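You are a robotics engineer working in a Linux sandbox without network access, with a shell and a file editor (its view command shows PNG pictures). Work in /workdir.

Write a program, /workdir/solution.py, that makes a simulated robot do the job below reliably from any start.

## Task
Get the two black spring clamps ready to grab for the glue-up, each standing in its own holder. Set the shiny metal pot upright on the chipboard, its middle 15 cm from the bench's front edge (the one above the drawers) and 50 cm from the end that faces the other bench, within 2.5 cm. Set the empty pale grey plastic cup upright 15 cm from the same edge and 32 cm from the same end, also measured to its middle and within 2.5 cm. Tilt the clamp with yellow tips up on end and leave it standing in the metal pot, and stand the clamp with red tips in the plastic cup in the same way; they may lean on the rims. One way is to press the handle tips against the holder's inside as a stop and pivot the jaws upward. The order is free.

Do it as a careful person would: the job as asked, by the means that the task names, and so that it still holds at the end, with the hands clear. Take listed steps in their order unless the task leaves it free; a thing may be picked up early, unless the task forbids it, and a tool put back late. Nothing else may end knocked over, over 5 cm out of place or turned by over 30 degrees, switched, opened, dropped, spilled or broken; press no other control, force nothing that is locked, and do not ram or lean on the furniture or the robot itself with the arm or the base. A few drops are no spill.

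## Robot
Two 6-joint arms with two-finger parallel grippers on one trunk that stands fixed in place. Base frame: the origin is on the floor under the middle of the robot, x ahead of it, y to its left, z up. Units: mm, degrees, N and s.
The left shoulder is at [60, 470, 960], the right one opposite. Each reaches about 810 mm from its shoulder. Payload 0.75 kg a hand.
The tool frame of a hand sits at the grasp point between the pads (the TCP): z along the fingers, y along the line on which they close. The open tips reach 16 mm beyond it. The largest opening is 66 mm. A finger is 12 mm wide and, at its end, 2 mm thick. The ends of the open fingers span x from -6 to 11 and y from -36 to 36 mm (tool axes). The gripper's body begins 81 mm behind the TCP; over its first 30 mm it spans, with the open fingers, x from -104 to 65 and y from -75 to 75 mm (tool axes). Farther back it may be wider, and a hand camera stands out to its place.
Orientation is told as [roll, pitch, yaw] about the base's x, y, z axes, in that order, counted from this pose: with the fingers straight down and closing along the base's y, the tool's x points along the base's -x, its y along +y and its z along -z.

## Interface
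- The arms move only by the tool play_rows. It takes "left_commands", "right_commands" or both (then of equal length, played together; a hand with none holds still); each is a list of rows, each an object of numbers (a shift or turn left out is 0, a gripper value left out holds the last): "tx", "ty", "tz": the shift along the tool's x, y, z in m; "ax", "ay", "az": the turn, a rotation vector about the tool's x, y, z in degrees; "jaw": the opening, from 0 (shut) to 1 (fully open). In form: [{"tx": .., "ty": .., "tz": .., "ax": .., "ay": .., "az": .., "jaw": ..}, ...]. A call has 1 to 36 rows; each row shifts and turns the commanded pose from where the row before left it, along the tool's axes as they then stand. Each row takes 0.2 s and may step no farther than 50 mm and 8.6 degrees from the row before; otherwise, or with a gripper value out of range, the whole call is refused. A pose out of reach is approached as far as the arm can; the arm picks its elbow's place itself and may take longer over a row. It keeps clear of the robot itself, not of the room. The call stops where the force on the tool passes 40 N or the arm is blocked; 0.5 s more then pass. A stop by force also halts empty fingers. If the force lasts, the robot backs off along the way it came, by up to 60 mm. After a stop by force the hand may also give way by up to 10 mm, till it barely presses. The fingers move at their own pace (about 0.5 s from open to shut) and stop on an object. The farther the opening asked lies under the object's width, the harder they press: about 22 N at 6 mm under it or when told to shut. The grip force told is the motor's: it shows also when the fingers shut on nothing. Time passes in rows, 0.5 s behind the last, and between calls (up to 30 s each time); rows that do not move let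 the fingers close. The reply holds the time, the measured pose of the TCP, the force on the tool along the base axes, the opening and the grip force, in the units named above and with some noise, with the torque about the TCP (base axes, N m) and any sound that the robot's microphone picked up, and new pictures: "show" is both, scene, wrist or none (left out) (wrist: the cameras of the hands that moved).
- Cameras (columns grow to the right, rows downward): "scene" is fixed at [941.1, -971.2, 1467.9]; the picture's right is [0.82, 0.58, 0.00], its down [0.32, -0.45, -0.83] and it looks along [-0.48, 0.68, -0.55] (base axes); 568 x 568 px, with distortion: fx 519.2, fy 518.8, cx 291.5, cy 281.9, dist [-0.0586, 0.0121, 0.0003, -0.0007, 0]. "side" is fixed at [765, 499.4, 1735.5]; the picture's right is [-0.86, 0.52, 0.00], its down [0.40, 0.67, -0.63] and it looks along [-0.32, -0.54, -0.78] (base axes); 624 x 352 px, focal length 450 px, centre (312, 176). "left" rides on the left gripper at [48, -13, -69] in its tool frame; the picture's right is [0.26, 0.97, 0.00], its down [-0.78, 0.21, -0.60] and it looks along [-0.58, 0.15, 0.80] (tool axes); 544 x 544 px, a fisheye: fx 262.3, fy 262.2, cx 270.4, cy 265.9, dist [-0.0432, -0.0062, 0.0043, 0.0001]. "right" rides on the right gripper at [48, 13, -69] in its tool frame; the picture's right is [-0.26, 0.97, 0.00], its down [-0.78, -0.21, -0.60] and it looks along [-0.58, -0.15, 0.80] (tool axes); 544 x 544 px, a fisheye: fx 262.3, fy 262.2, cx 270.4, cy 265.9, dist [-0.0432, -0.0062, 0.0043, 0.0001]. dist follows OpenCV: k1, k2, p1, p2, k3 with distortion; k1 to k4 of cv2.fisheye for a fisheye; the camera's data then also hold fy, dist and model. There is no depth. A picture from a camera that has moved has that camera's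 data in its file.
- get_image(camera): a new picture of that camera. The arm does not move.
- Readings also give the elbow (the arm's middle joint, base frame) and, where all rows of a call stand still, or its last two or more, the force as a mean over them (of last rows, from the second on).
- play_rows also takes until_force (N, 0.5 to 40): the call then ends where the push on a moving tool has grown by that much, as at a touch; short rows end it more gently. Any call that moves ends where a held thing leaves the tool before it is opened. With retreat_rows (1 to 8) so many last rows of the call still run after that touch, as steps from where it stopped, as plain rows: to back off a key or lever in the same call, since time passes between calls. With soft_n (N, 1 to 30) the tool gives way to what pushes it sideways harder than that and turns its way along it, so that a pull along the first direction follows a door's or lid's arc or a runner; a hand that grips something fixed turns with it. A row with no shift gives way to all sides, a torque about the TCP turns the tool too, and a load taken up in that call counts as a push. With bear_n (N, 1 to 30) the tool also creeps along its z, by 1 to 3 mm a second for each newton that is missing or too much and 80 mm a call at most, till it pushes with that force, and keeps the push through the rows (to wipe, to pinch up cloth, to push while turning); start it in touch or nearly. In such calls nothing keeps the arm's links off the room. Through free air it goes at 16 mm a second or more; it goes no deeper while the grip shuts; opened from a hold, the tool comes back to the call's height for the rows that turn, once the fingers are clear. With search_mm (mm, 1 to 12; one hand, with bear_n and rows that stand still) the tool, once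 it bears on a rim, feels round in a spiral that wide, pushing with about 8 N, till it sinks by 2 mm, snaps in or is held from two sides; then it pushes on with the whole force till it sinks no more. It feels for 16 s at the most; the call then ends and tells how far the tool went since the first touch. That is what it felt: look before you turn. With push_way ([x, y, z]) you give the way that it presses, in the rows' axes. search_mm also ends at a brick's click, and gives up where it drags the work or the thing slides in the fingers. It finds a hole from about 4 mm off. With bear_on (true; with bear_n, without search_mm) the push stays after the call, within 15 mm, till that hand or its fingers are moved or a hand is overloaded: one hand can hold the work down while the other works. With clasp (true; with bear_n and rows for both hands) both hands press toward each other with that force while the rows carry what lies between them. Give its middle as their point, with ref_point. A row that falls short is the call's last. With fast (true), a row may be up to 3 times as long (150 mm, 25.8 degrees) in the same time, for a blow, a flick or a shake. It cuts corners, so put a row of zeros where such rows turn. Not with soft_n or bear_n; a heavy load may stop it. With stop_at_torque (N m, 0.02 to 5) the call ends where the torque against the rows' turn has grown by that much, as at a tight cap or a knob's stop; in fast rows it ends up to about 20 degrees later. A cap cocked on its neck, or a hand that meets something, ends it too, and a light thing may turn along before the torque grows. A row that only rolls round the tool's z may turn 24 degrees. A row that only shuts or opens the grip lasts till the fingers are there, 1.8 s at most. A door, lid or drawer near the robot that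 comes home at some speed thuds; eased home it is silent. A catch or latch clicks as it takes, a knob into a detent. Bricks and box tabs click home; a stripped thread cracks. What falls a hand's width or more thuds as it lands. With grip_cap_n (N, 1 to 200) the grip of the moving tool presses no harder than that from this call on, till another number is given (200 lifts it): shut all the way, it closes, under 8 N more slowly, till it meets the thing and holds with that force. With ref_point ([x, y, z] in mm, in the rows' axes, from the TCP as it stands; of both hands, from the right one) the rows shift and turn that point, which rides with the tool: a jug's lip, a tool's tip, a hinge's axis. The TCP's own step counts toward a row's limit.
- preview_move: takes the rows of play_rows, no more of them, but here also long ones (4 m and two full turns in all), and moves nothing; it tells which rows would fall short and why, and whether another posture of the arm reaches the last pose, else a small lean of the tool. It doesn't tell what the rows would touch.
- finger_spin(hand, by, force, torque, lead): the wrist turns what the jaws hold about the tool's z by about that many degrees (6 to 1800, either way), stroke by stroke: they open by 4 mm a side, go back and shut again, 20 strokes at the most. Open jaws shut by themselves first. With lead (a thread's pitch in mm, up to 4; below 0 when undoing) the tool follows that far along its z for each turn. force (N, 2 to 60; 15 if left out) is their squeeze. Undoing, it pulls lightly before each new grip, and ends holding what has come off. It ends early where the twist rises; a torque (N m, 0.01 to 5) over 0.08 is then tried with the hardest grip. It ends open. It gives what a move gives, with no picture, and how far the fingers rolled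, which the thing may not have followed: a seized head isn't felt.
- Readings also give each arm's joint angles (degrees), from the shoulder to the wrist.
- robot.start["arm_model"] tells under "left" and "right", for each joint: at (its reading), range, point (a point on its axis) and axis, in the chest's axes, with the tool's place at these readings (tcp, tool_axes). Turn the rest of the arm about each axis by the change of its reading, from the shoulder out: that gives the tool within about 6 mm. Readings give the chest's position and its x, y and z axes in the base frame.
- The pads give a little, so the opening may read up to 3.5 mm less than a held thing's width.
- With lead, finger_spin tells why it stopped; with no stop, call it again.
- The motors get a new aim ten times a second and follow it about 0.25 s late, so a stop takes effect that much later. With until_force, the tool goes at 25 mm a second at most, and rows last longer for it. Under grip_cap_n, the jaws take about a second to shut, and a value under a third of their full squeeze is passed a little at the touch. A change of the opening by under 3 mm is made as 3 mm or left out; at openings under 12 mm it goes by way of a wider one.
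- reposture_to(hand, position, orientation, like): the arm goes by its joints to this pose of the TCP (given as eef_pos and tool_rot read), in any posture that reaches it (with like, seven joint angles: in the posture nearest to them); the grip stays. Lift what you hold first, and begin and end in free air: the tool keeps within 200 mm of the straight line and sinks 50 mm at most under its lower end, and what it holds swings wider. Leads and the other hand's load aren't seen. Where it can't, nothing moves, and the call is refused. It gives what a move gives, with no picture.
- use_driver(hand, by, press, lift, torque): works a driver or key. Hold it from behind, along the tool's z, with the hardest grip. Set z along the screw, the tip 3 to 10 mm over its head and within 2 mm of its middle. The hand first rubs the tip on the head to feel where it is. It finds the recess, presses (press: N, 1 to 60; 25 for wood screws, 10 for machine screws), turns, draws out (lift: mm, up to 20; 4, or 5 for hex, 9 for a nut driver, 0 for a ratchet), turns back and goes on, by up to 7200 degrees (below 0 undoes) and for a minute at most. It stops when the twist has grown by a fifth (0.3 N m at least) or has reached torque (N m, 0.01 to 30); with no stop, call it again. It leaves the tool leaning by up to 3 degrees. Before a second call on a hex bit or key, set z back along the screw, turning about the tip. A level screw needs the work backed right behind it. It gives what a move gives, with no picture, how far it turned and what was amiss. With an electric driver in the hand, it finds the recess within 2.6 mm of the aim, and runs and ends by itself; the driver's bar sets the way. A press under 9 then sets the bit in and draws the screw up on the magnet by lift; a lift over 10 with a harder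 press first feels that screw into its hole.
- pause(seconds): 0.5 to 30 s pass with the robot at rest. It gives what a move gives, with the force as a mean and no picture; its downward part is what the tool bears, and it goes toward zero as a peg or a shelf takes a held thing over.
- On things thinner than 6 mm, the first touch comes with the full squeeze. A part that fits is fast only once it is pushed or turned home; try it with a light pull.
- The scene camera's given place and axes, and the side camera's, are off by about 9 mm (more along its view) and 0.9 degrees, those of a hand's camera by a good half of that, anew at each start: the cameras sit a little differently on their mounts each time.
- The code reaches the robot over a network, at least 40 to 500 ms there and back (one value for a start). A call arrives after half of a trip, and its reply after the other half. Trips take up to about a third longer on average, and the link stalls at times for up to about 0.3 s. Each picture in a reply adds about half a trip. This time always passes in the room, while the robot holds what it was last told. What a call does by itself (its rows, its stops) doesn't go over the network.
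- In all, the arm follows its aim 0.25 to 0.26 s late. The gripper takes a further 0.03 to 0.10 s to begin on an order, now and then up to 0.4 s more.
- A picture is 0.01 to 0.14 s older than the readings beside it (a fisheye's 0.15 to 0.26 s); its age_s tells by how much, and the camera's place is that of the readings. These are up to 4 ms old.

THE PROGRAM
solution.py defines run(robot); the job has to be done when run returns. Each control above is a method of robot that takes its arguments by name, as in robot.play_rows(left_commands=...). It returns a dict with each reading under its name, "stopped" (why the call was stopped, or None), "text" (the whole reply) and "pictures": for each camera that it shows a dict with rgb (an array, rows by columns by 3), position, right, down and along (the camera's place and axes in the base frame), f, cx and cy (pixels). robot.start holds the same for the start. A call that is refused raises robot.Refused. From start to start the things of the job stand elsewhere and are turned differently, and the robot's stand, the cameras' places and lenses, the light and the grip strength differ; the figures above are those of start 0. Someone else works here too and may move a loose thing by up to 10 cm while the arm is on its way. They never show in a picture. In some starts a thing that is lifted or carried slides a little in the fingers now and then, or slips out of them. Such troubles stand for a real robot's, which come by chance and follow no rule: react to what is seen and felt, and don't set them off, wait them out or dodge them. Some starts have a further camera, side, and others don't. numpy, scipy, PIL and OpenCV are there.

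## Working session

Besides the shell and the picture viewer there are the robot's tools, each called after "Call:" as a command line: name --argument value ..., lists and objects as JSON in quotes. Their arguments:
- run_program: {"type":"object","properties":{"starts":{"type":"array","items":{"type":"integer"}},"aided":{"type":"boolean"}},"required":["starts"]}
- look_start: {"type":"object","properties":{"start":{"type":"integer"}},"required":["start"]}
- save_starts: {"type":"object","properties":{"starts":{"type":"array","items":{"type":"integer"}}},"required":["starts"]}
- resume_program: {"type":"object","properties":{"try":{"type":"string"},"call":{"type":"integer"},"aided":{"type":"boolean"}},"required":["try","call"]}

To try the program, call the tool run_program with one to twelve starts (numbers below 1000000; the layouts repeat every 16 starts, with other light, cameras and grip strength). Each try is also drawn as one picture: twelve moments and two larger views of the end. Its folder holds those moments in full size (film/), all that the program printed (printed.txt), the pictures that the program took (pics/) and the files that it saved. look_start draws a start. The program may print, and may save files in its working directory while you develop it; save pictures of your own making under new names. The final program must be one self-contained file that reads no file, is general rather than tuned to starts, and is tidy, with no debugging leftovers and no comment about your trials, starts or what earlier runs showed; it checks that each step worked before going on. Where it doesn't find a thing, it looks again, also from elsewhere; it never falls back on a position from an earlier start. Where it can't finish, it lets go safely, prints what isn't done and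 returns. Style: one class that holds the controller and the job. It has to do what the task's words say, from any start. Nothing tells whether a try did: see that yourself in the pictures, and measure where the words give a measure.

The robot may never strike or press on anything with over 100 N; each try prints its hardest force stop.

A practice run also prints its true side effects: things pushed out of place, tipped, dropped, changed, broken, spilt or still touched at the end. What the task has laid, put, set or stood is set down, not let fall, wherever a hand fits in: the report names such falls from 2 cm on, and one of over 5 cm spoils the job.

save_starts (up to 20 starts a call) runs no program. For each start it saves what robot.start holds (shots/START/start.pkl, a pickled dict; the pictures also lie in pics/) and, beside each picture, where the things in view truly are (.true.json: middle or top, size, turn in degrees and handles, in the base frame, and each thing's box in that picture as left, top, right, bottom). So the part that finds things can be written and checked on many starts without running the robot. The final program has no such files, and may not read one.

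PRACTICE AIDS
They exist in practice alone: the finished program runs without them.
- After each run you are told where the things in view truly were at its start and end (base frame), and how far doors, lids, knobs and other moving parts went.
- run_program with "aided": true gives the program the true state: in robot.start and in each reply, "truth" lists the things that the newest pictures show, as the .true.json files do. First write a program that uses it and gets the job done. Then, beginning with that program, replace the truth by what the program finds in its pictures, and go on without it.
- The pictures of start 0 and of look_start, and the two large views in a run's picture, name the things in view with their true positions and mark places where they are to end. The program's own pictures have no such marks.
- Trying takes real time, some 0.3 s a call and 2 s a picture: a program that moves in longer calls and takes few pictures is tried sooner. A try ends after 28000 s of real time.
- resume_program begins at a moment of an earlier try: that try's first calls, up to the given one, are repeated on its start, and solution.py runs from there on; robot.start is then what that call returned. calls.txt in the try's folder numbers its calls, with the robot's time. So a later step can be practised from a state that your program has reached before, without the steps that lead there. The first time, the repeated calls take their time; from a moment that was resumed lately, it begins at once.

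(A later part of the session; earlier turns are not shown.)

```bash
cd /workdir && cat src/20_view.py src/30_things.py
```

```text
# ----------------------------------------------------------------------------------- cameras

def chipboard(rgb):
    """Which pixels have the chipboard's colour."""
    red, green, blue = np.moveaxis(blur(rgb, 1.0), -1, 0)
    yellowness = (green - blue) * (green > 0.68 * red)
    typical = np.percentile(np.r_[yellowness[yellowness > 30], 60], 70)
    return np.uint8(yellowness > 0.42 * typical)


def make_view(name, picture):
    """A picture with its lens and its camera's frame; `given` keeps the frame as it was told."""
    axes = nearest_rotation(np.transpose([picture['right'], picture['down'], picture['along']]))
    frame = pose(picture['position'], axes)
    rgb = np.asarray(picture['rgb'], np.float32)
    view = SimpleNamespace(
        name=name, rgb=rgb, frame=frame, given=frame, fisheye=picture.get('model') == 'fisheye',
        focal=np.array([picture['f'], picture.get('fy', picture['f'])], float),
        centre=np.array([picture['cx'], picture['cy']], float),
        dist=np.array(picture.get('dist', np.zeros(5)), float),
        board=chipboard(rgb), clear=np.ones(rgb.shape[:2], np.uint8))
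    red, green, blue = np.moveaxis(blur(rgb, 0.7), -1, 0)
    view.looks = {'black': -red / 2, 'red': red - green, 'yellow': green - blue, 'grey': blue - green}
    if view.fisheye:
        rows, columns = np.indices(rgb.shape[:2])
        view.clear[np.hypot(columns - view.centre[0], rows - view.centre[1]) > 1.02 * view.focal[0]] = 0
    return view


def project(view, points, frame=None):
    frame = view.frame if frame is None else frame
    x, y, z = np.moveaxis((points - frame[:3, 3]) @ frame[:3, :3], -1, 0)
    k = view.dist
    if view.fisheye:
        radius = np.maximum(np.hypot(x, y), 1e-9)
        theta = np.minimum(np.arctan2(radius, z), 1.6)
        scale = theta * np.polyval([k[3], k[2], k[1], k[0], 1], theta * theta) / radius
        x, y = x * scale, y * scale
    else:
        z = np.maximum(z, np.hypot(x, y) / 1.5 + 1e-9)
        x, y = x / z, y / z
        r2 = x * x + y * y
        scale = np.polyval([k[4], k[1], k[0], 1], r2)
        x, y = (x * scale + 2 * k[2] * x * y + k[3] * (r2 + 2 * x * x),
                y * scale + 2 * k[3] * x * y + k[2] * (r2 + 2 * y * y))
    return np.stack([x, y], -1) * view.focal + view.centre


def sample(image, pixels, order=1):
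    return map_coordinates(image, [pixels[..., 1], pixels[..., 0]], order=order, mode='constant')


def blur(image, sigma):
    return cv2.GaussianBlur(image, (0, 0), sigma)


def ramp(values, low, high):
    return np.clip((values - low) / (high - low), 0, 1)


def find_edges(image, pixels, normals, reach):
    """Search along each normal for the steepest fall of the image; gives the offsets and falls."""
    offsets = np.arange(-reach - 1, reach + 1.01, 0.5)
    profile = sample(image, pixels[:, None] + offsets[:, None] * normals[:, None])
    fall = profile[:, :-4] - profile[:, 4:]
    best = np.clip(fall.argmax(1), 1, fall.shape[1] - 2)
    before, peak, after = (fall[np.arange(len(best)), best + i] for i in (-1, 0, 1))
    fine = 0.25 * (before - after) / np.minimum(before - 2 * peak + after, -1e-6)
    return offsets[best + 2] + np.clip(fine, -0.5, 0.5), peak * (peak >= np.maximum(before, after))


# ----------------------------------------------------------------------------- the bench's map

MAP_CORNER = np.array([120.0, -760.0])
MAP_SIZE = (600, 1320)


def map_points(z, step=1):
    """The points of the map's grid on a level plane: rows run along x, columns along y."""
    rows, columns = np.mgrid[0:MAP_SIZE[0]:step, 0:MAP_SIZE[1]:step]
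    return np.stack([rows + MAP_CORNER[0], columns + MAP_CORNER[1], np.full(rows.shape, z)], -1)


def overhead(view, images, z, step=1):
    """The images of a view laid on a level plane, and for each point how finely it is seen."""
    points = map_points(z, 4)
    rays = points - view.frame[:3, 3]
    detail = view.focal[0] * np.maximum(-rays[..., 2], 0) / (rays * rays).sum(-1)
    coarse = np.dstack([project(view, points), detail]).astype(np.float32)
    rows, columns = np.mgrid[0:MAP_SIZE[0]:step, 0:MAP_SIZE[1]:step].astype(np.float32) / 4
    fine = cv2.remap(coarse, columns, rows, cv2.INTER_LINEAR, borderMode=cv2.BORDER_REPLICATE)
    laid = [cv2.remap(image.astype(np.float32), fine[..., 0], fine[..., 1], cv2.INTER_LINEAR)
            for image in [*images, view.clear]]
    return (*laid[:-1], fine[..., 2] * (laid[-1] > 0.99))


def grain(view):
    """The chipboard's grain as seen from above, in even contrast, and the weight of each point."""
    board = cv2.erode(view.board, np.ones((7, 7), np.uint8))
    shade, board, detail = overhead(view, [np.log(view.rgb[..., 2] + view.rgb[..., 1] / 2 + 10), board], BENCH_Z)
    valid = ((board > 0.99) & (detail > 0.08)).astype(np.float32)

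    def mean(image, sigma):
        return blur(image * valid, sigma) / (blur(valid, sigma) + 1e-4)

    band = mean(shade, 1) - mean(shade, 4)
    return valid * band / (np.sqrt(mean(band * band, 8)) + 0.002), valid * np.minimum(detail, 1.5) ** 2


def match_grain(first, second, reach, step=28, half=22):
    """Points of the bench in one map of grain, and where they lie in another."""
    (a, weight_a), (b, weight_b) = first, second
    cover = cv2.blur((weight_a > 0).astype(np.float32), (2 * half,) * 2) * \
        cv2.blur((weight_b > 0).astype(np.float32), (2 * half,) * 2)
    b = np.pad(b, reach)
    pairs = []
    for i, j in half + step * np.argwhere(cover[half:-half:step, half:-half:step] > 0.5):
        score = cv2.matchTemplate(b[i - half:i + half + 2 * reach, j - half:j + half + 2 * reach],
                                  a[i - half:i + half, j - half:j + half], cv2.TM_CCORR)
        p, q = np.unravel_index(score.argmax(), score.shape)
        peak = score[p, q]
        if peak < 0.15 * cover[i, j] * (2 * half) ** 2 or not (0 < p < 2 * reach and 0 < q < 2 * reach):
            continue
        fine = [0.5 * (low - high) / min(low - 2 * peak + high, -1e-6)
                for low, high in ((score[p - 1, q], score[p + 1, q]), (score[p, q - 1], score[p, q + 1]))]
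        score[max(p - 3, 0):p + 4, max(q - 3, 0):q + 4] = 0
        if score.max() < 0.8 * peak:
            pairs.append([[i, j], [i + p + fine[0] - reach, j + q + fine[1] - reach]])
    pairs = np.reshape(pairs, (-1, 2, 2)) + MAP_CORNER - 0.5
    return np.concatenate([pairs, np.full((len(pairs), 2, 1), BENCH_Z)], -1).transpose(1, 0, 2)


def bearings(frame, points):
    return unit(points - frame[:3, 3]) @ frame[:3, :3]


def on_bench(frame, directions):
    rays = directions @ frame[:3, :3].T
    return frame[:3, 3] + rays * (BENCH_Z - frame[2, 3]) / rays[:, 2:]


def adjust_views(views, covariance):
    """Move the views' frames, within the covariance of their errors, till they agree on the grain.

    Gives for each view how many matches bear it out."""
    prior = np.linalg.inv(covariance)
    x = np.concatenate([difference(v.frame, v.given) for v in views])
    support = np.zeros(len(views))
    for reach, scales in ((50, (30, 15, 8, 4, 2, 2)), (12, (3, 1.5, 1)), (5, (1, 1))):
        grains = [grain(view) for view in views]
        links = []
        for i, j in zip(*np.triu_indices(len(views), 1)):
            here, there = match_grain(grains[i], grains[j], reach, step=40)
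            if len(here) >= 4:
                links.append((i, j, bearings(views[i].frame, here), bearings(views[j].frame, there)))
        for scale in scales:
            matrix, gradient, support = prior.copy(), prior @ x, np.zeros(len(views))
            for i, j, seen_i, seen_j in links:
                def misses(change):
                    a, b = nudged(views[i].given, change[:6]), nudged(views[j].given, change[6:])
                    return np.c_[(bearings(a, on_bench(b, seen_j)) - seen_i) * views[i].focal[0],
                                 (bearings(b, on_bench(a, seen_i)) - seen_j) * views[j].focal[0]] / 2

                index = np.r_[6 * i:6 * i + 6, 6 * j:6 * j + 6]
                r, slope = jacobian(misses, x[index])
                miss = np.linalg.norm(r, axis=1)
                weighted = slope / (1 + (miss[:, None, None] / scale) ** 2) ** 2
                matrix[np.ix_(index, index)] += np.einsum('nki,nkj->ij', weighted, slope)
                gradient[index] += np.einsum('nki,nk->i', weighted, r)
                support[[i, j]] += (miss < 1).sum()
            x = x - np.linalg.solve(matrix, gradient)
        for view, change in zip(views, x.reshape(-1, 6)):
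            view.frame = nudged(view.given, change)
    return support


def register(view, bench_map):
    """Correct a view's frame by the map of the grain. Tells whether that succeeded."""
    guess, x = view.frame, np.zeros(6)
    for reach, scales in ((36, (20, 10, 5, 2)), (8, (3, 1)), (4, (1,))):
        here, there = match_grain(grain(view), bench_map, reach, step=20)
        seen = bearings(view.frame, here)

        def misses(change):
            return (bearings(nudged(guess, change), there) - seen).ravel() * view.focal[0]

        for scale in scales:
            x = robust_fit(misses, x, [10, 10, 10, 3, 3, 3], scale, rounds=3)
        view.frame = nudged(guess, x)
    good = np.linalg.norm(misses(x).reshape(-1, 3), axis=1) < 1.2
    view.stat = (int(good.sum()), len(good), x.round(1))  # DEV
    if good.sum() < 12 or good.mean() < 0.6:
        view.frame = guess
        return False
    return True


def merge_grain(bench_map, view):
    (old, old_weight), (new, weight) = bench_map, grain(view)
    return (old * old_weight + new * weight) / (old_weight + weight + 1e-6), old_weight + weight


# ----------------------------------------------------------------------------------- fingers

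# The outlines of the right hand's open fingers as its camera sees them, in the tool's frame.
# The left hand is its mirror image.
FINGERS = np.array([[[14.6, 40.3, -4.2], [9.3, 33.2, 17.4], [-0.8, 33, 16.9], [-4.9, 33, -24.5]],
                    [[-6.5, -33, -10.3], [-0.8, -33, 16.9], [9.3, -33.2, 17.4], [14.9, -41.1, -6.8]]])
OPENING = 66.0


def finger_outlines(hand, opening):
    outlines = FINGERS - np.array([1, -1])[:, None, None] * [0, (OPENING - opening) / 2, 0]
    return outlines if hand == 'right' else outlines[::-1, ::-1] * [1, -1, 1]


def fit_mount(views, nominal, opening):
    """Where a hand's camera truly sits in the tool's frame, from the fingers in its pictures."""
    view = views[0]
    darkness = -blur(np.mean([v.rgb[..., 0] for v in views], 0), 0.8)
    outlines = finger_outlines(view.name, opening)
    starts, spans = outlines[:, :-1].reshape(-1, 3), np.diff(outlines, axis=1).reshape(-1, 3)
    counts = (np.linalg.norm(spans, axis=1) / 2.2).astype(int)
    along = np.repeat(spans, counts, 0)
    points = np.repeat(starts, counts, 0) + along * np.concatenate([np.linspace(0.12, 0.88, n) for n in counts])[:, None]

    def outline(change):
        frame = nudged(nominal, change)
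        pixels = project(view, points, frame)
        tangents = unit(project(view, points + 0.01 * along, frame) - pixels)
        return pixels, tangents[:, ::-1] * [-1, 1]

    shifts = np.mgrid[-56:57:2, -40:41:2].reshape(2, -1).T[:, None, ::-1]
    best = (-np.inf, None)
    for depth in range(-20, 21, 2):
        pixels, normals = outline(np.r_[nominal[:3, 2] * depth, 0, 0, 0])
        fall = sample(darkness, pixels + shifts - 3 * normals, 0) - sample(darkness, pixels + shifts + 3 * normals, 0)
        score = np.clip(fall, -50, 80).sum(1)
        if score.max() > best[0]:
            best = score.max(), pixels + shifts[score.argmax()]
    sigma = [6, 6, 6, 0.4, 0.4, 0.4]
    x = robust_fit(lambda change: (outline(change)[0] - best[1]).ravel(), np.zeros(6), sigma, 100)
    for reach in (6, 4, 2, 2):
        pixels, normals = outline(x)
        offsets, falls = find_edges(darkness, pixels, normals, reach)
        edges = pixels + offsets[:, None] * normals

        def misses(change):
            return ((outline(change)[0] - edges) * normals).sum(1) * (falls > 12) * 2

        x = robust_fit(misses, x, sigma, reach)
    found = (falls > 12) & (np.abs(misses(x)) < 2)
    return nudged(nominal, x) if found.mean() > 0.6 else None


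def mask_fingers(view, mount, opening):
    """Mark as not clear what the fingers hide in a hand's picture."""
    for outline in finger_outlines(view.name, opening):
        if outline[0, 0] < outline[-1, 0]:
            outline = outline[::-1]
        top, tip, corner, heel = project(view, outline, mount)
        outward = np.sign(outline[0, 1])
        knuckle = project(view, outline[0] + [9, 22 * outward, -22], mount)
        far = [corner + 600 * unit(heel - corner), [272 + 600 * outward, 900], knuckle + 600 * unit(knuckle - top)]
        polygon = np.int32([knuckle, top, tip, corner, heel, *far])
        cv2.fillPoly(view.clear, [polygon], 0)
        cv2.polylines(view.clear, [polygon], True, 0, 8)


# ------------------------------------------------------------------------------------ things
# A shape is a list of convex pieces, each a look and its corners in the thing's own frame.
# A holder's frame lies in the middle of its foot. A clamp's lies in its pivot, with x toward the
# jaws and z along the pivot's bolt.

HOLDERS, CLAMPS = ('pot', 'cup'), ('yellow', 'red')
HOLDER_RADIUS, HOLDER_HEIGHT, HOLDER_WALL, HOLDER_FLOOR = 44.8, 60.0, 2.6, 4.0
CLAMP_HALF_THICKNESS, JAW_END, HANDLE_END = 13.0, 67.5, -86.0
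# Cross-sections along a lever and along its coloured sleeve: x, y, half width, half thickness.
LEVER = [(-82.5, 37, 3.4, 9), (-60, 30.5, 5.5, 10.8), (-40, 26.8, 7.7, 11.4), (-20, 22.7, 7.9, 11.7),
         (0, 20.4, 7.5, 11.7), (20, 20, 7.2, 11.4), (35, 19.2, 6.5, 11.3), (46, 16.2, 6.1, 11.3),
         (55, 11.8, 5.7, 9.5), (59.7, 10.8, 2, 5)]
SLEEVE = [(-86.2, 39.7, 4, 4), (-83.4, 39.8, 6.2, 8.4), (-76.3, 39.5, 6.9, 12.5), (-38.6, 37.4, 5.2, 11.5)]
PADS = (48.3, JAW_END, 6.8, 10.5)
WEB = (11, 14, 5)


def ring(radius, z, count=36):
    return np.array([radius * level(a) + z * UP for a in np.arange(count) * 360 / count])


def clamp_shape(tips):
    circle = ring(1, 0, 12)
    rounded = np.sign(circle) * np.abs(circle) ** 0.7

    def sections(rows, side):
        return np.array([[x, side * y + width * c, thickness * s]
                         for x, y, width, thickness in rows for c, s, _ in rounded])

    pieces = [(None, np.vstack([ring(7, -13, 12), ring(7, 13, 12)]))]
    for side in (-1, 1):
        pieces.append((tips, np.array([[x, side * y, z * PADS[3]]
                                       for x in PADS[:2] for y in (0.1, PADS[2]) for z in (-1, 1)])))
        pieces += [('black', sections(LEVER[i:i + 2], side)) for i in range(len(LEVER) - 1)]
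        pieces.append((tips, sections(SLEEVE, side)))
        pieces.append((None, np.array([[x * a, side * y, z * WEB[2]] for x, y in ((5, 0), WEB[:2])
                                       for a in (-1, 1) for z in (-1, 1)])))
    return pieces


# A holder's outside takes on the chipboard's colour, so only its mouth stands out.
SHAPES = {**{name: [('grey', ring(HOLDER_RADIUS, HOLDER_HEIGHT))] for name in HOLDERS},
          **{name: clamp_shape(name) for name in CLAMPS}}


def make_thing(name, frame, squeeze=0.0, share=0.0, marks=0):
    """squeeze is the angle by which a clamp's handles are pressed together. marks counts the points
    of the outline that were in view when it was fitted, and share tells how many were borne out."""
    return SimpleNamespace(name=name, frame=frame, squeeze=squeeze, share=share, marks=marks)


def squeezed(points, angle):
    x, y, z = np.transpose(points)
    half = np.radians(angle / 2) * np.sign(y)
    return np.stack([x * np.cos(half) - y * np.sin(half), x * np.sin(half) + y * np.cos(half), z], -1)


def placed(thing, points):
    """Where these points of the thing's shape are in the base frame."""
    return transform(thing.frame, squeezed(points, thing.squeeze))


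def silhouette(view, thing):
    """The thing's mask in a view, and the corners on the outline of each of its pieces."""
    mask, hulls = np.zeros_like(view.clear), []
    for _, corners in SHAPES[thing.name]:
        pixels = np.clip(project(view, placed(thing, corners)), -2000, 2000)
        hull = cv2.convexHull(pixels.astype(np.float32), returnPoints=False)[:, 0]
        cv2.fillConvexPoly(mask, np.int32(pixels[hull] * 16), 1, shift=4)
        hulls.append((corners[hull], pixels[hull]))
    return mask, hulls


def mask_thing(view, thing):
    """Mark as not clear what a thing hides in a view."""
    view.clear[cv2.dilate(silhouette(view, thing)[0], np.ones((9, 9), np.uint8)) > 0] = 0


def outline(view, thing, holder):
    """Points on the thing's visible outline (own frame), their outward normals and their looks.

    A holder's outline shows only against the chipboard."""
    mask, hulls = silhouette(view, thing)
    points, normals, looks = [np.zeros((0, 3))], [np.zeros((0, 2))], []
    for (look, _), (corners, pixels) in zip(SHAPES[thing.name], hulls):
        if look is None:
            continue
        sides = np.roll(pixels, -1, 0) - pixels
        ends = np.r_[0, np.cumsum(np.linalg.norm(sides, axis=1))]
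        place = np.interp(np.arange(1, ends[-1], 4), ends, np.arange(len(ends)))
        index = place.astype(int)
        points.append(corners[index] + (place - index)[:, None] * (np.roll(corners, -1, 0) - corners)[index])
        normals.append(unit(sides[index])[:, ::-1] * [1, -1])
        looks += [look] * len(index)
    points, normals, looks = np.vstack(points), np.vstack(normals), np.array(looks)
    pixels = project(view, placed(thing, points))
    seen = sample(mask, pixels + 2.5 * normals, 0) == 0
    for offset in (-3, 3):
        seen &= sample(view.clear, pixels + offset * normals, 0) > 0
    if thing.name in HOLDERS:
        seen &= sample(view.board, pixels + 7 * normals, 0) > 0
    if holder is not None:
        seen &= ~behind_wall(view, placed(thing, points), holder)
    return points[seen], normals[seen], looks[seen]


def behind_wall(view, points, holder):
    """Which points in an upright holder its wall hides."""
    rim = holder.frame[:3, 3] + HOLDER_HEIGHT * UP
    rays = view.frame[:3, 3] - points
    crossing = points + rays * (rim[2] - points[:, 2:]) / rays[:, 2:]
    return (points[:, 2] < rim[2]) & (np.linalg.norm(crossing - rim, axis=1) > HOLDER_RADIUS - 5)


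def fit_shape(views, guess, sigma, reaches=(10, 6, 4, 2.5), holder=None):
    """Fit a thing to its outline in the views; it may stand in a holder.

    sigma tells how far it may be off the guess: three shifts, three turns and the squeeze."""
    def changed(change):
        return make_thing(guess.name, nudged(guess.frame, change[:6]), guess.squeeze + change[6])

    x = np.zeros(7)
    for reach in reaches:
        thing, marks = changed(x), []
        for view in views:
            points, normals, looks = outline(view, thing, holder)
            pixels = project(view, placed(thing, points))
            offsets, falls = np.zeros((2, len(points)))
            for look in set(looks):
                these = looks == look
                offsets[these], falls[these] = find_edges(view.looks[look], pixels[these], normals[these], reach)
            marks.append((view, points, pixels + offsets[:, None] * normals, normals, falls > 7))

        def misses(change):
            moved = changed(change)
            return np.concatenate([((project(view, placed(moved, points)) - edges) * normals).sum(1) * found
                                   for view, points, edges, normals, found in marks])

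        x = robust_fit(misses, x, sigma, 0.7 * reach, rounds=3)
    agrees = np.concatenate([mark[-1] for mark in marks]) & (np.abs(misses(x)) < 1.5)
    thing = changed(x)
    thing.share, thing.marks = agrees.sum() / max(len(agrees), 50), len(agrees)
    return thing


def best_fit(views, guesses, sigma, holder=None):
    """Fit a thing roughly from each guess, and the best of them finely."""
    rough = [fit_shape(views, guess, sigma, (16, 9), holder) for guess in guesses]
    return fit_shape(views, max(rough, key=lambda thing: thing.share), sigma, (8, 6, 4, 2.5), holder)


def colour_inside(views, points):
    """The median colour at these points, as a share of the chipboard's brightest channel."""
    colours = [np.zeros((0, 3))]
    for view in views:
        pixels = project(view, points)
        pixels = np.int32(pixels[sample(view.clear, pixels, 0) > 0].round())
        colours.append(view.rgb[pixels[:, 1], pixels[:, 0]] / board_colour(view).max())
    colours = np.vstack(colours)
    return np.median(colours, 0) if len(colours) else np.ones(3)


def board_colour(view):
    board = view.rgb[view.board * view.clear > 0]
    return np.median(board, 0) if len(board) > 100 else np.array([200.0, 170, 95])


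def kind_by_colour(views, thing):
    """Which of the two holders, or of the two clamps, is at this thing's place."""
    if thing.name in HOLDERS:
        colours = [colour_inside([view], placed(thing, ring(HOLDER_RADIUS - 8, HOLDER_HEIGHT))) for view in views]
        return 'cup' if np.median([c[2] for c in colours if c.min() < 1] or [1]) > 0.5 else 'pot'
    sleeves = [[x, y, 0] for x in range(-76, -42, 4) for y in (-40.5, 40.5)] + [[x, 0, 0] for x in range(55, 66, 2)]
    red, green, _ = colour_inside(views, placed(thing, sleeves))
    return 'red' if green < 0.62 * red else 'yellow'


def fused(views, image_of, z, bench):
    """The views' images (0 to 1) on a level plane, as -1 to 1; 0 where none shows it well against the bench."""
    total, weights = 0, 1e-4
    for view in views:
        laid, detail = overhead(view, [image_of(view)], z, 2)
        rays = map_points(z, 2) - view.frame[:3, 3]
        weight = np.minimum(detail, 1) * unit(rays)[..., 2] ** 4
        weight *= bench_margin(bench, view.frame[:3, 3] + rays * (BENCH_Z - view.frame[2, 3]) / rays[..., 2:]) > 3
        total, weights = total + weight * (2 * laid - 1), weights + weight
    return np.float32(total / weights)


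def peaks(score, count, floor):
    """The places (on the map's coarse grid) of the best scores, some way apart."""
    score, found = score.copy(), []
    while len(found) < count and score.max() > floor:
        i, j = np.unravel_index(score.argmax(), score.shape)
        found.append((i, j))
        score[max(i - 20, 0):i + 21, max(j - 20, 0):j + 21] = -np.inf
    return found


def holder_guesses(views, bench):
    """Frames where a grey disc of a holder's size stands out at the height of its rim."""
    def greyness(view):
        _, green, blue = board_colour(view)
        smooth = blur(view.rgb, 1) + 5
        return ramp((smooth[..., 2] / smooth[..., 1] - blue / green) / (1 - blue / green), 0.3, 0.6)

    radius = 2 * np.hypot(*np.mgrid[-28:29, -28:29])
    inside, outside = np.abs(radius - HOLDER_RADIUS + 10) < 8, np.abs(radius - HOLDER_RADIUS - 6) < 4
    pattern = np.float32(inside / inside.sum() - outside / outside.sum()) / 2
    score = cv2.filter2D(fused(views, greyness, BENCH_Z + HOLDER_HEIGHT, bench), -1, pattern)
    return [pose(map_points(BENCH_Z, 2)[peak], np.eye(3)) for peak in peaks(score, 5, 0.2)]


def clamp_guesses(views, bench):
    """Frames where a dark V of a clamp's shape lies on the bench."""
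    def darkness(view):
        return ramp(view.rgb[..., 0] / board_colour(view)[0], 0.62, 0.42)

    dark = fused(views, darkness, BENCH_Z + CLAMP_HALF_THICKNESS, bench)
    yaws, scores = np.arange(0, 360, 6), []
    for yaw in yaws:
        body, whole = np.zeros((2, 111, 111), np.uint8)
        for look, corners in SHAPES['red']:
            polygon = cv2.convexHull(np.int32((corners @ turn(yaw * UP).T)[:, 1::-1] / 2 + 55.5))
            cv2.fillConvexPoly(whole, polygon, 1)
            if look == 'black':
                cv2.fillConvexPoly(body, polygon, 1)
        around = cv2.dilate(whole, np.ones((11, 11), np.uint8)) - cv2.dilate(whole, np.ones((3, 3), np.uint8))
        scores.append(cv2.filter2D(dark, -1, np.float32(body / body.sum() - around / around.sum()) / 2))
    scores = np.array(scores)
    return [pose(map_points(BENCH_Z + CLAMP_HALF_THICKNESS, 2)[peak], turn(yaws[scores[:, peak[0], peak[1]].argmax()] * UP))
            for peak in peaks(scores.max(0), 4, 0.25)]


# -------------------------------------------------------------------------- the bench's edges
# The bench's frame lies in the corner of its front edge and the end that faces the other bench,
# with x away from the robot; the top lies at x > 0 and y < 0.

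def bench_margin(bench, points):
    """How far points lie inside the bench's front edge and end."""
    local = transform(np.linalg.inv(bench), points)
    return np.minimum(local[..., 0], -local[..., 1])


def fit_line(along, across):
    """The line across = offset + slope * along that most points lie on, and how many do."""
    best = np.zeros(len(along), bool)
    for slope in np.arange(-0.2, 0.2, 0.004):
        offsets = across - slope * along
        near = np.abs(offsets[:, None] - offsets) < 2
        if len(near) and near.sum(1).max() > best.sum():
            best = near[near.sum(1).argmax()]
    if best.sum() < 15:
        return None
    return np.polyfit(along[best], across[best], 1)[::-1]


def find_bench(views):
    """The bench's frame, from where the chipboard's colour ends. None if an edge isn't seen.

    A camera beyond an edge sees the bench's side too, so only those over the top count for it."""
    marks = {0: [], 1: []}
    grid = map_points(BENCH_Z)
    for view in views:
        board, detail = overhead(view, [view.board], BENCH_Z)
        for axis, outward in ((0, -1), (1, 1)):
            step = np.float32(np.repeat([outward, -outward], 24) / 24)
            kernel = step[:, None] if axis == 0 else step[None, :]
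            fall = cv2.filter2D(board, -1, kernel)
            usable = (cv2.blur(np.float32(detail > 0.15), kernel.shape[::-1]) > 0.99) & \
                (outward * (grid[..., axis] - view.frame[axis, 3]) > -5)
            crest = (fall > 0.85) & (fall >= cv2.dilate(fall, np.ones(kernel.shape, np.uint8))) & usable
            crest[(slice(None),) * (1 - axis) + (np.arange(MAP_SIZE[1 - axis]) % 6 > 0,)] = False
            marks[axis].append(grid[crest][:, :2] - 0.5 * np.eye(2)[axis])
    front, end = np.vstack(marks[0]), np.vstack(marks[1])
    front_line = fit_line(front[:, 1], front[:, 0])
    if front_line is None:
        return None
    axes = turn(-np.degrees(np.arctan(front_line[1])) * UP)
    depth, sideways = ((np.c_[end, np.zeros(len(end))] - [front_line[0], 0, 0]) @ axes).T[:2]
    sideways = sideways[(depth > 0) & (depth < 450)]
    near = np.abs(sideways[:, None] - sideways) < 2
    if not len(near) or near.sum(1).max() < 15:
        return None
    return pose([front_line[0], 0, BENCH_Z] + axes[:, 1] * sideways[near[near.sum(1).argmax()]].mean(), axes)
```

```bash
cd /workdir && export OMP_NUM_THREADS=1 OPENBLAS_NUM_THREADS=1 && cat dev/summ.py dev/tr.py dev/pics.py dev/lib.py dev/harness.py solution.py && python dev/summ.py 017
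```

```text
import sys; sys.path.insert(0,'/workdir/dev')
from lib import *
import re,os
for d in sorted(glob.glob(f'/workdir/runs/{sys.argv[1]}_*'),key=lambda d:int(d.split('start')[1])):
    T=open(d+'/trace.txt').read().split('\n'); i=0; low=[]; sq=[]; slid=[]; err=[]; F=0; noreg=[]
    for k,l in enumerate(T):
        w=l.split()
        if not w: continue
        if l[0]!=' ': i=int(w[0]); cur=l
        elif w[0]=='fit' and float(w[-2])<.65: low.append(f'{i}:{w[1][0]}{w[-2]}/{w[-1]}')
        elif w[0]=='load':
            ch=np.array(re.findall(r'\[(.*?)\]',l)[0].split(),float); F=w[-1]
            if float(w[-3])<.6: low.append(f'{i}:L{w[1][0]}{w[-3]}/{w[-2]}')
            if 'insert' in cur: sq.append(round(float(w[-4])))
            if np.abs(ch).max()>5: slid.append(f'{i}:{w[1][0]}{ch.round().astype(int)}')
        elif w[0]=='lower': err.append(np.array(re.findall(r'\[(.*)\]',l)[0].split(),float)[:3])
        elif w[0]=='reg' and w[1]!='-' and int(w[1].strip('(,'))<30: noreg.append(f'{i}:{w[1]}{w[2]}')
    print(os.path.basename(d),'F',F,'sq',sq[::2],'err',len(err) and np.abs(err).max(0),'low',*low,'slid',*slid,'noreg',*noreg)
    for l in T:
        if re.search(r"\[['\"]",l) and 'taken' not in l: print('     ',re.sub(r'/follow/play|F=\[.*?\]','',l)[:230])
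"""tr.py run first last: trace with truth of the things near the hand"""
import sys; sys.path.insert(0,'/workdir/dev')
from lib import *
import re
d=sys.argv[1]; a,b=int(sys.argv[2]),int(sys.argv[3]); L=pickle.load(open(f'/workdir/runs/{d}/log.pkl','rb')); i=0
for l in open(f'/workdir/runs/{d}/trace.txt'):
    if l[0]!=' ': i=int(l.split()[0])
    if a<=i<=b:
        if l.startswith('   reg'): continue
        if l[0]==' ': print(re.sub(r' +',' ',l.rstrip())[:130]); continue
        if 'settle' in l and "['" not in l and len(sys.argv)<5: continue
        l=re.sub(r'/follow/play|/look/take_picture/play|/play|^(?<=\d) [\d.]+| n=\d+','',l.rstrip())
        h='left' if 'left_commands' in L[i]['kw'] else 'right'; p=np.array(L[i].get(h+'_eef_pos',[0,0,0]))
        T=[(t['name'].split()[1][:3],[int(c) for c in t['centre']],t['tilt']) for t in L[i].get('truth',[]) if t['name'] in('oil pot','mixing cup','spring clamp') and np.hypot(*(t['centre']-p)[:2])<130]
        print(l[:130].replace(', ',','),str(T).replace("'",'').replace(', ',','))
"""pics.py run i j k ...: pictures of calls"""
import sys; sys.path.insert(0,'/workdir/dev')
from lib import *
ims=[]
for spec in sys.argv[1:]:
    if 'start' in spec: d=spec; L=pickle.load(open(f'/workdir/runs/{d}/log.pkl','rb')); continue
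    if spec[0]=='f': ims.append(np.array(Image.open(sorted(glob.glob(f'/workdir/runs/{d}/film/*'))[int(spec[1:])]).convert('RGB'))); continue
    a,b=(spec.split('-')*2)[:2]
    for i in range(int(a),int(b)+1):
        for p in L[i].get('pictures',{}).values():
            im=p['rgb'].copy(); cv2.putText(im,str(i),(4,22),0,.8,(255,255,255),2); ims.append(im)
show(ims,4,size=400)
import glob,pickle,sys,time
exec(''.join(open(f).read() for f in sorted(glob.glob('/workdir/src/[1-8]*.py'))))
from PIL import Image
def show(ims,cols=3,path='/tmp/a.png',size=None):
    ims=[np.clip(i,0,255).astype(np.uint8) for i in ims]; ims=[np.dstack([i]*3) if i.ndim==2 else i for i in ims]
    if size: ims=[cv2.resize(i,(size,int(size*i.shape[0]/i.shape[1])),interpolation=cv2.INTER_AREA if i.shape[1]>size else cv2.INTER_CUBIC) for i in ims]
    H=max(i.shape[0] for i in ims); W=max(i.shape[1] for i in ims); out=np.zeros((H*((len(ims)-1)//cols+1),W*min(cols,len(ims)),3),np.uint8)
    for k,i in enumerate(ims): out[k//cols*H:k//cols*H+i.shape[0],k%cols*W:k%cols*W+i.shape[1]]=i
    Image.fromarray(out).save(path)
def read_pose(L,h): return pose(L[h+'_eef_pos'],tool_axes(L[h+'_tool_rot']))
np.set_printoptions(suppress=True,linewidth=200)
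class Replay:
    """Gives back the replies of a logged run."""
    class Refused(Exception): pass
    class End(BaseException): pass
        s.L=pickle.load(open(path if path.endswith('pkl') else f'/workdir/runs/{path}/log.pkl','rb')); s.start=s.L[0]; s.i=0
    def __getattr__(s,n):
        def g(**kw):
            s.i+=1
            if s.i>=len(s.L) or s.L[s.i]['call']!=n: raise Replay.End(f'{s.i} {n}')
            return s.L[s.i]
        return g
def over_rgb(v,z=BENCH_Z):
    o=overhead(v,[v.rgb[...,k] for k in range(3)],z); return (np.dstack(o[:3])*(o[3]>0)[...,None])[::-1,::-1]
def revive(v):
    rgb=v.rgb.astype(np.float32); n=make_view(v.name,dict(rgb=rgb,right=v.frame[:3,0],down=v.frame[:3,1],along=v.frame[:3,2],position=v.frame[:3,3],model='fisheye' if v.fisheye else '',f=v.focal[0],fy=v.focal[1],cx=v.centre[0],cy=v.centre[1],dist=v.dist)); n.clear=v.clear.copy(); return n
def drawn(v,things,holder=None,txt=''):
    im=v.rgb.copy(); im[v.clear==0]*=.75
    for t in things:
        p,n,l=outline(v,t,holder if t.name in CLAMPS else None)
        for q in project(v,placed(t,p)): cv2.circle(im,(int(round(q[0])),int(round(q[1]))),1,(0,255,0) if t.name in HOLDERS else (0,255,255),-1)
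    cv2.putText(im,txt,(4,22),0,.7,(255,255,255),2); return im
def logged(run,call):
    """The view of a logged look, the things as known then, and the truth."""
    if logged.run!=run: logged.run=run; logged.L=pickle.load(open(f'/workdir/runs/{run}/log.pkl','rb'))
    e=logged.L[call]; (n,p),=e['pictures'].items(); v=make_view(n,p); v.frame=e['frame']; v.clear=np.unpackbits(e['clear']).reshape(v.clear.shape).copy()
    return v,e['things'],e.get('truth')
logged.run=None
"""Development wrapper: logs every call."""
import pickle, numpy as np, inspect, copy
class Rec:
    def __init__(s,robot):
        s._r=robot; s.start=robot.start; s.Refused=robot.Refused; s.log=[dict(robot.start,call='start')]; s.job=None; s.f=open('trace.txt','w')
    def note(s,*a): print(*a,file=s.f,flush=True)
    def keep(s,view,things):
        s.log[-1].update(frame=view.frame.copy(),clear=np.packbits(view.clear),things=copy.deepcopy(things)); s.note('   reg',getattr(view,'stat','-'))
    def __getattr__(s,n):
        f=getattr(s._r,n)
        def g(**kw):
            r=f(**kw); e=dict(r,call=n,kw=kw,stack=[x.function for x in inspect.stack(0)[1:8] if x.function not in('run','<module>','attempt')][::-1])
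            if s.job is not None: e['cmd']={h:a.command.copy() for h,a in s.job.arms.items()}
            s.log.append(e)
            h='left' if 'left_commands' in kw else 'right' if 'right_commands' in kw else None
            extra=[l[:150] for l in r['text'].split('\n') if not l.startswith(('left_','right_','chest','time','left joints','right joints','stops so'))]
            s.note(len(s.log)-1,r.get('time'),'/'.join(e['stack'][-5:]),n if h is None else f"{h[0]} n={len(kw[h+'_commands'])} {r[h+'_eef_pos']} F={r[h+'_wrist_force']} w={r[h+'_grip_width']}",kw.get('camera',''),extra or '')
            return r
        return g
    def save(s):
        for e in s.log:
            for p in e.get('pictures',{}).values(): p['rgb']=np.asarray(p['rgb'],np.uint8)
        pickle.dump(s.log,open('log.pkl','wb'))
import sys; sys.path.insert(0,'/workdir/dev')
from lib import *
from harness import Rec
def run(robot):
    r=Rec(robot); j=Job(r); r.job=j
    try: j.run()
    finally:
        r.save(); pickle.dump(dict(arms=j.arms,things=j.things,bench=j.bench),open('job.pkl','wb'))
017_start33 F 18.5 sq [13, 10, 14] err [0.6 0.8 1.7] low 123:r0.64/430 142:r0.64/435 slid 36:p[-4 -2 -9 -1  1  0] 57:c[ -3  -2 -12   0   1   0] noreg
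017_start39 F 33.6 sq [23, 23] err [1.3 1.7 1.8] low slid noreg
017_start40 F 28.0 sq [23, 22] err [0.8 1.  2.8] low slid 27:p[ -3  -1 -10  -1   2   0] 73:y[-6  0  0  0 -3 -4] noreg
017_start41 F 19.5 sq [20, 18] err [2.7 0.4 2.8] low 134:y0.0/169 134:y0.39/72 134:y0.22/160 134:y0.14/106 134:y0.12/160 134:y0.0/170 136:y0.6/144 slid noreg
017_start42 F 17.8 sq [13, 10, 11] err [1.8 2.  0.8] low 124:y0.0/126 124:y0.27/139 124:y0.22/108 124:y0.22/154 124:y0.09/168 124:y0.55/106 126:y0.0/131 126:y0.28/142 126:y0.21/158 126:y0.15/111 126:y0.0/182 132:y0.0/0 132:y0.18/135 132:y0.11/177 132:y0.0/0 139:y0.0/106 139:y0.2/220 139:y0.18/163 139:y0.16/191 139:y0.16/167 139:y0.0/102 194:r0.12/170 194:r0.0/103 200:r0.09/409 200:r0.0/169 207:r0.0/0 207:r0.0/0 210:r0.21/174 210:r0.0/66 216:r0.14/393 216:r0.0/145 223:r0.0/0 223:r0.0/76 227:r0.14/178 227:r0.12/52 233:r0.11/379 233:r0.5/133 240:r0.0/0 240:r0.0/0 243:r0.09/173 243:r0.33/112 249:r0.14/411 249:r0.32/122 256:r0.0/0 256:r0.52/62 259:r0.15/173 259:r0.06/7 265:r0.13/392 265:r0.0/157 272:r0.0/0 272:r0.0/0 slid 42:c[-3  4 -6  4  1  0] 101:y[ 13   8  -4 -12  21   0] noreg
      77 163.4 pick/settle/move r n=4 [293.5, -317.0, 876.7]  w=66.0  ['stopped in row 4 (right hand): the force on the tool passed its limit at 40 N (the readings are from after the stop); the commanded pose is now the me']
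      85 178.7 pick/settle/move r n=4 [295.8, -310.6, 876.6]  w=66.0  ['stopped in row 4 (right hand): the force on the tool passed its limit at 40 N (the readings are from after the stop); the commanded pose is now the me']
017_start43 F 31.2 sq [23, 23] err [2.7 2.2 1.3] low slid 92:r[ 4  6 -1 -4  3 -5] noreg
017_start44 F 29.3 sq [23, 22] err [1.7 1.8 1.4] low 34:c0.12/94 88:r0.64/448 93:Lr0.56/419 slid 26:p[-1  3 -6  2  1  0] noreg
017_start45 F 29.0 sq [23, 23] err [1.7 1.7 1.8] low 50:y0.03/267 106:r0.63/456 slid noreg
017_start46 F 33.3 sq [23, 23, 23] err [1.3 1.8 1.9] low 22:r0.63/339 25:p0.0/83 88:r0.48/375 91:Lr0.39/348 92:Lr0.41/366 110:c0.4/41 117:r0.06/40 117:r0.0/128 119:r0.14/174 127:r0.61/438 slid 91:r[-2 11  4 -4  7 -3] noreg
017_start47 F 32.5 sq [23, 22] err [0.6 1.3 1.5] low 40:Lc0.39/90 41:Lc0.39/90 slid 40:c[ 4  3 -6  0 -6  0] 41:c[ 4  3 -5  1 -6  0] noreg
```

```bash
cd /workdir && export OMP_NUM_THREADS=1 OPENBLAS_NUM_THREADS=1 && cat runs/017_start42/printed.txt | head -40; python dev/tr.py 017_start42 66 125 all
```

```text
survey
place_holder pot
place_holder cup
stand_clamp yellow
stand_clamp yellow
Setback: the right arm stopped short (stopped in row 4 (right hand): the force on the tool passed its limit at 40 N (the readings are from after the stop); the commanded pose is now the measured one).
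stand_clamp yellow
Setback: the right arm stopped short (stopped in row 4 (right hand): the force on the tool passed its limit at 40 N (the readings are from after the stop); the commanded pose is now the measured one).
stand_clamp yellow
look_for yellow
look_for yellow
look_for yellow
stand_clamp red
Setback: the clamp with red tips has slid in the fingers.
look_for red
stand_clamp red
Setback: the clamp with red tips has slid in the fingers.
look_for red
look_for red
look_for red
look_for red
look_for red
look_for red
look_for red
look_for red
look_for red
look_for red
Not done: the clamp with red tips is not seen standing in the plastic cup.
66 141.2 shift_clamp/set_down/release/set_jaws r [287.7,-325.1,877.4] F=[1.9,2.6,11.6] w=65.7 [(cla,[313,-324,873],2)]
67 143.9 set_down/rise/move r [286.9,-325.5,950.0] F=[0.5,1.1,-9.8] w=66.0 [(cla,[313,-324,873],2)]
68 144.9 set_down/locate r [286.9,-325.7,950.4] F=[1.3,0.6,-9.0] w=66.0 [(cla,[313,-324,873],2)]
 fit yellow [ 291.5 -319.3 873.4] 88 -0.0 0.89 266
69 152.0 pick/travel/go r [286.0,-328.2,949.9] F=[12.7,4.3,1.4] w=66.0 [(cla,[313,-324,873],2)]
70 152.9 pick/locate r [286.0,-328.3,949.8] F=[11.0,3.6,1.2] w=66.0 [(cla,[313,-324,873],2)]
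 fit yellow [ 291.4 -319.4 873.1] 89 -0.0 0.84 276
71 155.2 stand_clamp/pick/move r [286.2,-324.6,914.6] F=[2.2,-1.8,8.3] w=66.0 [(cla,[313,-324,873],2)]
72 156.2 pick/locate r [286.0,-324.6,914.1] F=[0.8,-1.9,7.5] w=66.0 [(cla,[313,-324,873],2)]
 fit yellow [ 291.3 -319.8 872.9] 89 -0.0 0.79 344
73 157.7 pick/settle/move r [285.6,-327.0,913.1] F=[12.5,2.6,-0.7] w=66.0 [(cla,[313,-324,873],2)]
74 159.5 pick/settle/move r [285.6,-323.8,881.0] F=[1.2,-1.3,7.4] w=66.0 [(cla,[313,-324,873],2)]
75 160.4 pick/settle/move r [285.3,-327.7,879.2] F=[11.7,4.1,-5.1] w=66.0 [(cla,[313,-324,873],2)]
76 161.4 pick/locate r [285.2,-327.9,879.2] F=[10.7,4.6,-4.7] w=66.0 [(cla,[313,-324,873],2)]
 fit yellow [ 291.3 -319.8 872.8] 89 -0.0 0.71 426
77 163.4 pick/settle/move r [293.5,-317.0,876.7] F=[2.2,2.4,0.5] w=66.0  ['stopped in row 4 (right hand): the force on the too [(cla,[313,-324,873],2)]
78 167.0 recover/rise/move r [290.7,-317.2,979.5] F=[1.6,2.1,-10.3] w=66.0 [(cla,[313,-324,873],2)]
79 169.0 pick/travel/go r [284.7,-328.1,947.8] F=[3.8,2.4,6.0] w=66.0 [(cla,[313,-324,873],2)]
80 170.0 pick/locate r [284.6,-328.2,947.6] F=[2.9,2.6,5.7] w=66.0 [(cla,[313,-324,873],2)]
 fit yellow [ 291.4 -319.5 873.1] 89 -0.0 0.83 278
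81 172.3 stand_clamp/pick/move r [285.6,-326.9,913.6] F=[1.7,-1.3,7.5] w=66.0 [(cla,[313,-324,873],2)]
82 173.2 pick/locate r [285.4,-327.0,913.2] F=[0.8,-1.4,6.8] w=66.0 [(cla,[313,-324,873],2)]
 fit yellow [ 291.3 -319.8 872.9] 89 -0.0 0.76 352
83 175.5 pick/settle/move r [286.1,-327.9,880.0] F=[2.8,-1.2,7.1] w=66.0 [(cla,[313,-324,873],2)]
84 176.5 pick/locate r [285.9,-327.9,879.6] F=[1.4,-1.5,7.6] w=66.0 [(cla,[313,-324,873],2)]
 fit yellow [ 291.4 -319.8 872.8] 89 -0.0 0.72 423
85 178.7 pick/settle/move r [295.8,-310.6,876.6] F=[2.9,3.0,0.3] w=66.0  ['stopped in row 4 (right hand): the force on the too [(cla,[313,-323,873],2)]
86 182.3 recover/rise/move r [294.2,-312.1,978.8] F=[2.5,0.4,-10.8] w=66.0 [(cla,[313,-323,873],2)]
87 184.3 pick/travel/go r [285.1,-327.1,951.0] F=[12.0,4.9,2.7] w=66.0 [(cla,[313,-323,873],2)]
88 185.2 pick/locate r [284.9,-327.2,950.8] F=[10.2,4.5,2.3] w=66.0 [(cla,[313,-323,873],2)]
 fit yellow [ 291.4 -319.3 873.2] 89 -0.0 0.83 274
89 187.7 stand_clamp/pick/move r [285.6,-327.3,911.9] F=[0.2,0.5,7.6] w=66.0 [(cla,[313,-323,873],2)]
90 188.7 pick/locate r [286.0,-327.9,911.3] F=[-0.8,0.9,6.9] w=66.0 [(cla,[313,-323,873],2)]
 fit yellow [ 291.3 -319.7 872.7] 90 -0.0 0.76 343
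91 190.8 pick/settle/move r [287.3,-329.8,880.7] F=[1.6,1.9,7.4] w=66.0 [(cla,[313,-323,873],2)]
92 191.8 pick/settle/move r [286.6,-329.2,879.5] F=[2.2,-2.9,6.8] w=66.0 [(cla,[313,-323,873],2)]
93 192.7 pick/settle/move r [284.2,-327.1,879.1] F=[-6.0,-3.1,-1.0] w=66.0 [(cla,[313,-323,873],2)]
94 193.8 pick/settle/move r [285.9,-327.4,880.4] F=[-5.6,-0.5,1.1] w=66.0 [(cla,[313,-323,873],2)]
95 194.8 pick/locate r [287.1,-327.7,880.7] F=[-3.1,1.2,1.0] w=66.0 [(cla,[313,-323,873],2)]
 fit yellow [ 291.4 -319.6 873. ] 89 -0.0 0.72 419
96 197.0 pick/settle/move r [300.5,-305.8,876.2] F=[-13.3,-11.6,9.8] w=66.0 [(cla,[314,-323,873],2)]
97 198.0 pick/settle/move r [301.0,-303.8,876.3] F=[-3.8,-3.7,5.5] w=66.0 [(cla,[314,-321,873],2)]
98 199.8 stand_clamp/pick/set_jaws r [301.3,-303.1,876.3] F=[-3.7,0.0,1.0] w=57.4 [(cla,[313,-320,873],2)]
99 200.8 pick/check_load r [301.3,-303.1,876.2] F=[-3.1,-0.2,1.1] w=57.4 [(cla,[313,-320,873],2)]
 load yellow [-0. 1.1 0.6 0.5 -0.2 -1.5] [-26.7 0.5 -1.6] 14.3 0.69 450 18.7
100 207.8 stand_clamp/travel/go r [353.9,-113.7,997.1] F=[-0.2,2.0,5.9] w=58.3 [(pot,[341,-99,890],0),(cla,[343,-76,1003],65)]
101 208.8 insert/check_load r [353.9,-113.4,995.5] F=[-1.5,-0.5,4.0] w=58.3 [(pot,[341,-99,890],0),(cla,[343,-76,1002],65)]
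 load yellow [ 13. 7.9 -4.1 -12.5 21.1 -0.3] [-26.3 0.2 3. ] 12.8 0.75 418 17.7
 fit pot [339. -96.9 860.5] 90 -0.0 1.0 50
102 211.7 insert/settle/move r [345.7,-110.6,990.6] F=[2.3,2.8,6.7] w=58.3 [(pot,[341,-99,890],0),(cla,[331,-76,998],90)]
103 212.6 insert/settle/move r [345.0,-114.4,990.1] F=[5.5,8.3,-2.6] w=58.3 [(pot,[341,-99,890],0),(cla,[331,-79,997],90)]
104 213.6 insert/settle/move r [345.2,-113.8,987.6] F=[2.6,11.1,-11.8] w=58.3 [(pot,[341,-99,890],0),(cla,[330,-79,995],89)]
105 214.6 insert/settle/move r [345.5,-112.7,994.7] F=[0.6,1.5,-9.6] w=58.3 [(pot,[341,-99,890],0),(cla,[331,-78,1002],90)]
106 215.6 insert/check_load r [345.7,-112.9,995.4] F=[0.6,2.5,-9.4] w=58.3 [(pot,[341,-99,890],0),(cla,[331,-78,1003],91)]
 load yellow [ 0.1 -0.2 -0.6 0.2 -0.3 0.8] [-25.7 0.4 3.1] 12.3 0.73 419 17.6
 fit pot [339.8 -96.3 861.3] 89 -0.0 0.8 51
107 217.2 insert/settle/move r [346.9,-114.1,971.2] F=[-2.9,-9.9,5.4] w=58.3 [(pot,[341,-99,890],0),(cla,[333,-79,978],89)]
108 218.4 insert/settle/move r [345.7,-111.0,973.3] F=[-0.8,-2.3,-6.5] w=58.3 [(pot,[341,-99,890],0),(cla,[332,-76,980],90)]
109 219.3 insert/settle/move r [345.3,-109.9,974.8] F=[4.8,10.7,-11.8] w=58.3 [(pot,[341,-99,890],0),(cla,[331,-75,982],90)]
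110 220.3 insert/settle/move r [345.2,-109.9,976.2] F=[4.3,12.9,-9.5] w=58.3 [(pot,[341,-99,890],0),(cla,[331,-75,983],90)]
 lower 44.0 [-0.6 2. -0.8 0.3 0. 0.2]
111 221.7 insert/settle/move r [345.2,-113.5,954.8] F=[0.2,5.0,6.4] w=58.3 [(pot,[341,-99,890],0),(cla,[331,-79,961],89)]
112 222.6 insert/settle/move r [347.3,-114.7,957.8] F=[-1.2,-7.2,-1.6] w=58.3 [(pot,[341,-99,890],0),(cla,[334,-80,964],90)]
113 223.6 insert/settle/move r [345.9,-112.3,956.8] F=[-1.0,-2.8,-8.3] w=58.3 [(pot,[341,-99,890],0),(cla,[332,-77,963],90)]
114 224.5 insert/settle/move r [345.1,-110.7,956.5] F=[0.2,-2.4,-10.4] w=58.3 [(pot,[341,-99,890],0),(cla,[331,-76,963],90)]
115 225.6 insert/settle/move r [345.6,-112.3,960.9] F=[3.6,7.8,-8.7] w=58.3 [(pot,[341,-99,890],0),(cla,[332,-78,968],90)]
 lower 27 [ 0.5 -0.6 0.1 0.3 0.2 -0.5]
116 226.9 insert/settle/move r [344.4,-110.6,940.4] F=[-0.8,1.2,6.4] w=58.3 [(pot,[341,-99,890],0),(cla,[330,-76,946],89)]
117 227.9 insert/settle/move r [346.8,-112.4,943.9] F=[1.3,6.5,-3.3] w=58.3 [(pot,[341,-99,890],0),(cla,[333,-78,950],90)]
 lower 9.567166764982062 [ 1.8 -0.2 0.6 0.4 -0.3 -0.3]
118 229.5 stand_clamp/release/set_jaws r [347.2,-112.8,943.8] F=[1.4,7.7,-6.1] w=66.0 [(pot,[341,-99,890],0),(cla,[332,-78,950],91)]
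119 231.8 stand_clamp/move r [347.4,-115.2,965.8] F=[2.9,8.6,-11.3] w=66.0 [(pot,[342,-100,890],0),(cla,[333,-80,950],91)]
120 235.4 stand_clamp/move r [287.7,-146.4,1004.5] F=[4.3,12.8,-6.4] w=66.0 [(pot,[342,-100,890],0),(cla,[333,-80,950],91)]
121 243.4 travel/park/go r [327.6,-470.4,1025.5] F=[-0.5,0.6,-9.4] w=66.0 []
122 245.7 travel/park/go r [335.0,-467.7,1066.8] F=[0.1,1.5,-9.4] w=66.0 []
123 252.9 look_for/travel/go l [310.3,-48.2,1081.9] F=[-7.8,17.9,-8.0] w=65.4 [(pot,[342,-100,890],0),(cla,[333,-80,950],91)]
124 253.9 stand_clamp/look_for l [310.3,-48.4,1082.0] F=[-6.9,17.1,-6.6] w=65.4 [(pot,[342,-100,890],0),(cla,[333,-80,950],91)]
 fit pot [ 342.5 -100.5 860.1] 90 0.0 1.0 61
 fit yellow [ 351.4 -109.5 945.8] 6 -3.2 0.0 126
 fit yellow [ 435. -211.5 873. ] 90 0.0 0.27 139
 fit yellow [ 498.3 -256.5 873. ] 90 0.0 0.22 108
 fit yellow [ 406.6 -179.6 873. ] 90 0.0 0.22 154
 fit yellow [ 351.9 -126.2 873. ] 90 0.0 0.09 168
 fit yellow [ 358.6 -118.6 923.5] 12 12.0 0.55 106
125 258.0 look_for/travel/go l [313.7,-51.0,1084.2] F=[-3.3,3.5,-6.4] w=65.4 [(pot,[342,-100,890],0),(cla,[333,-80,950],91)]
```

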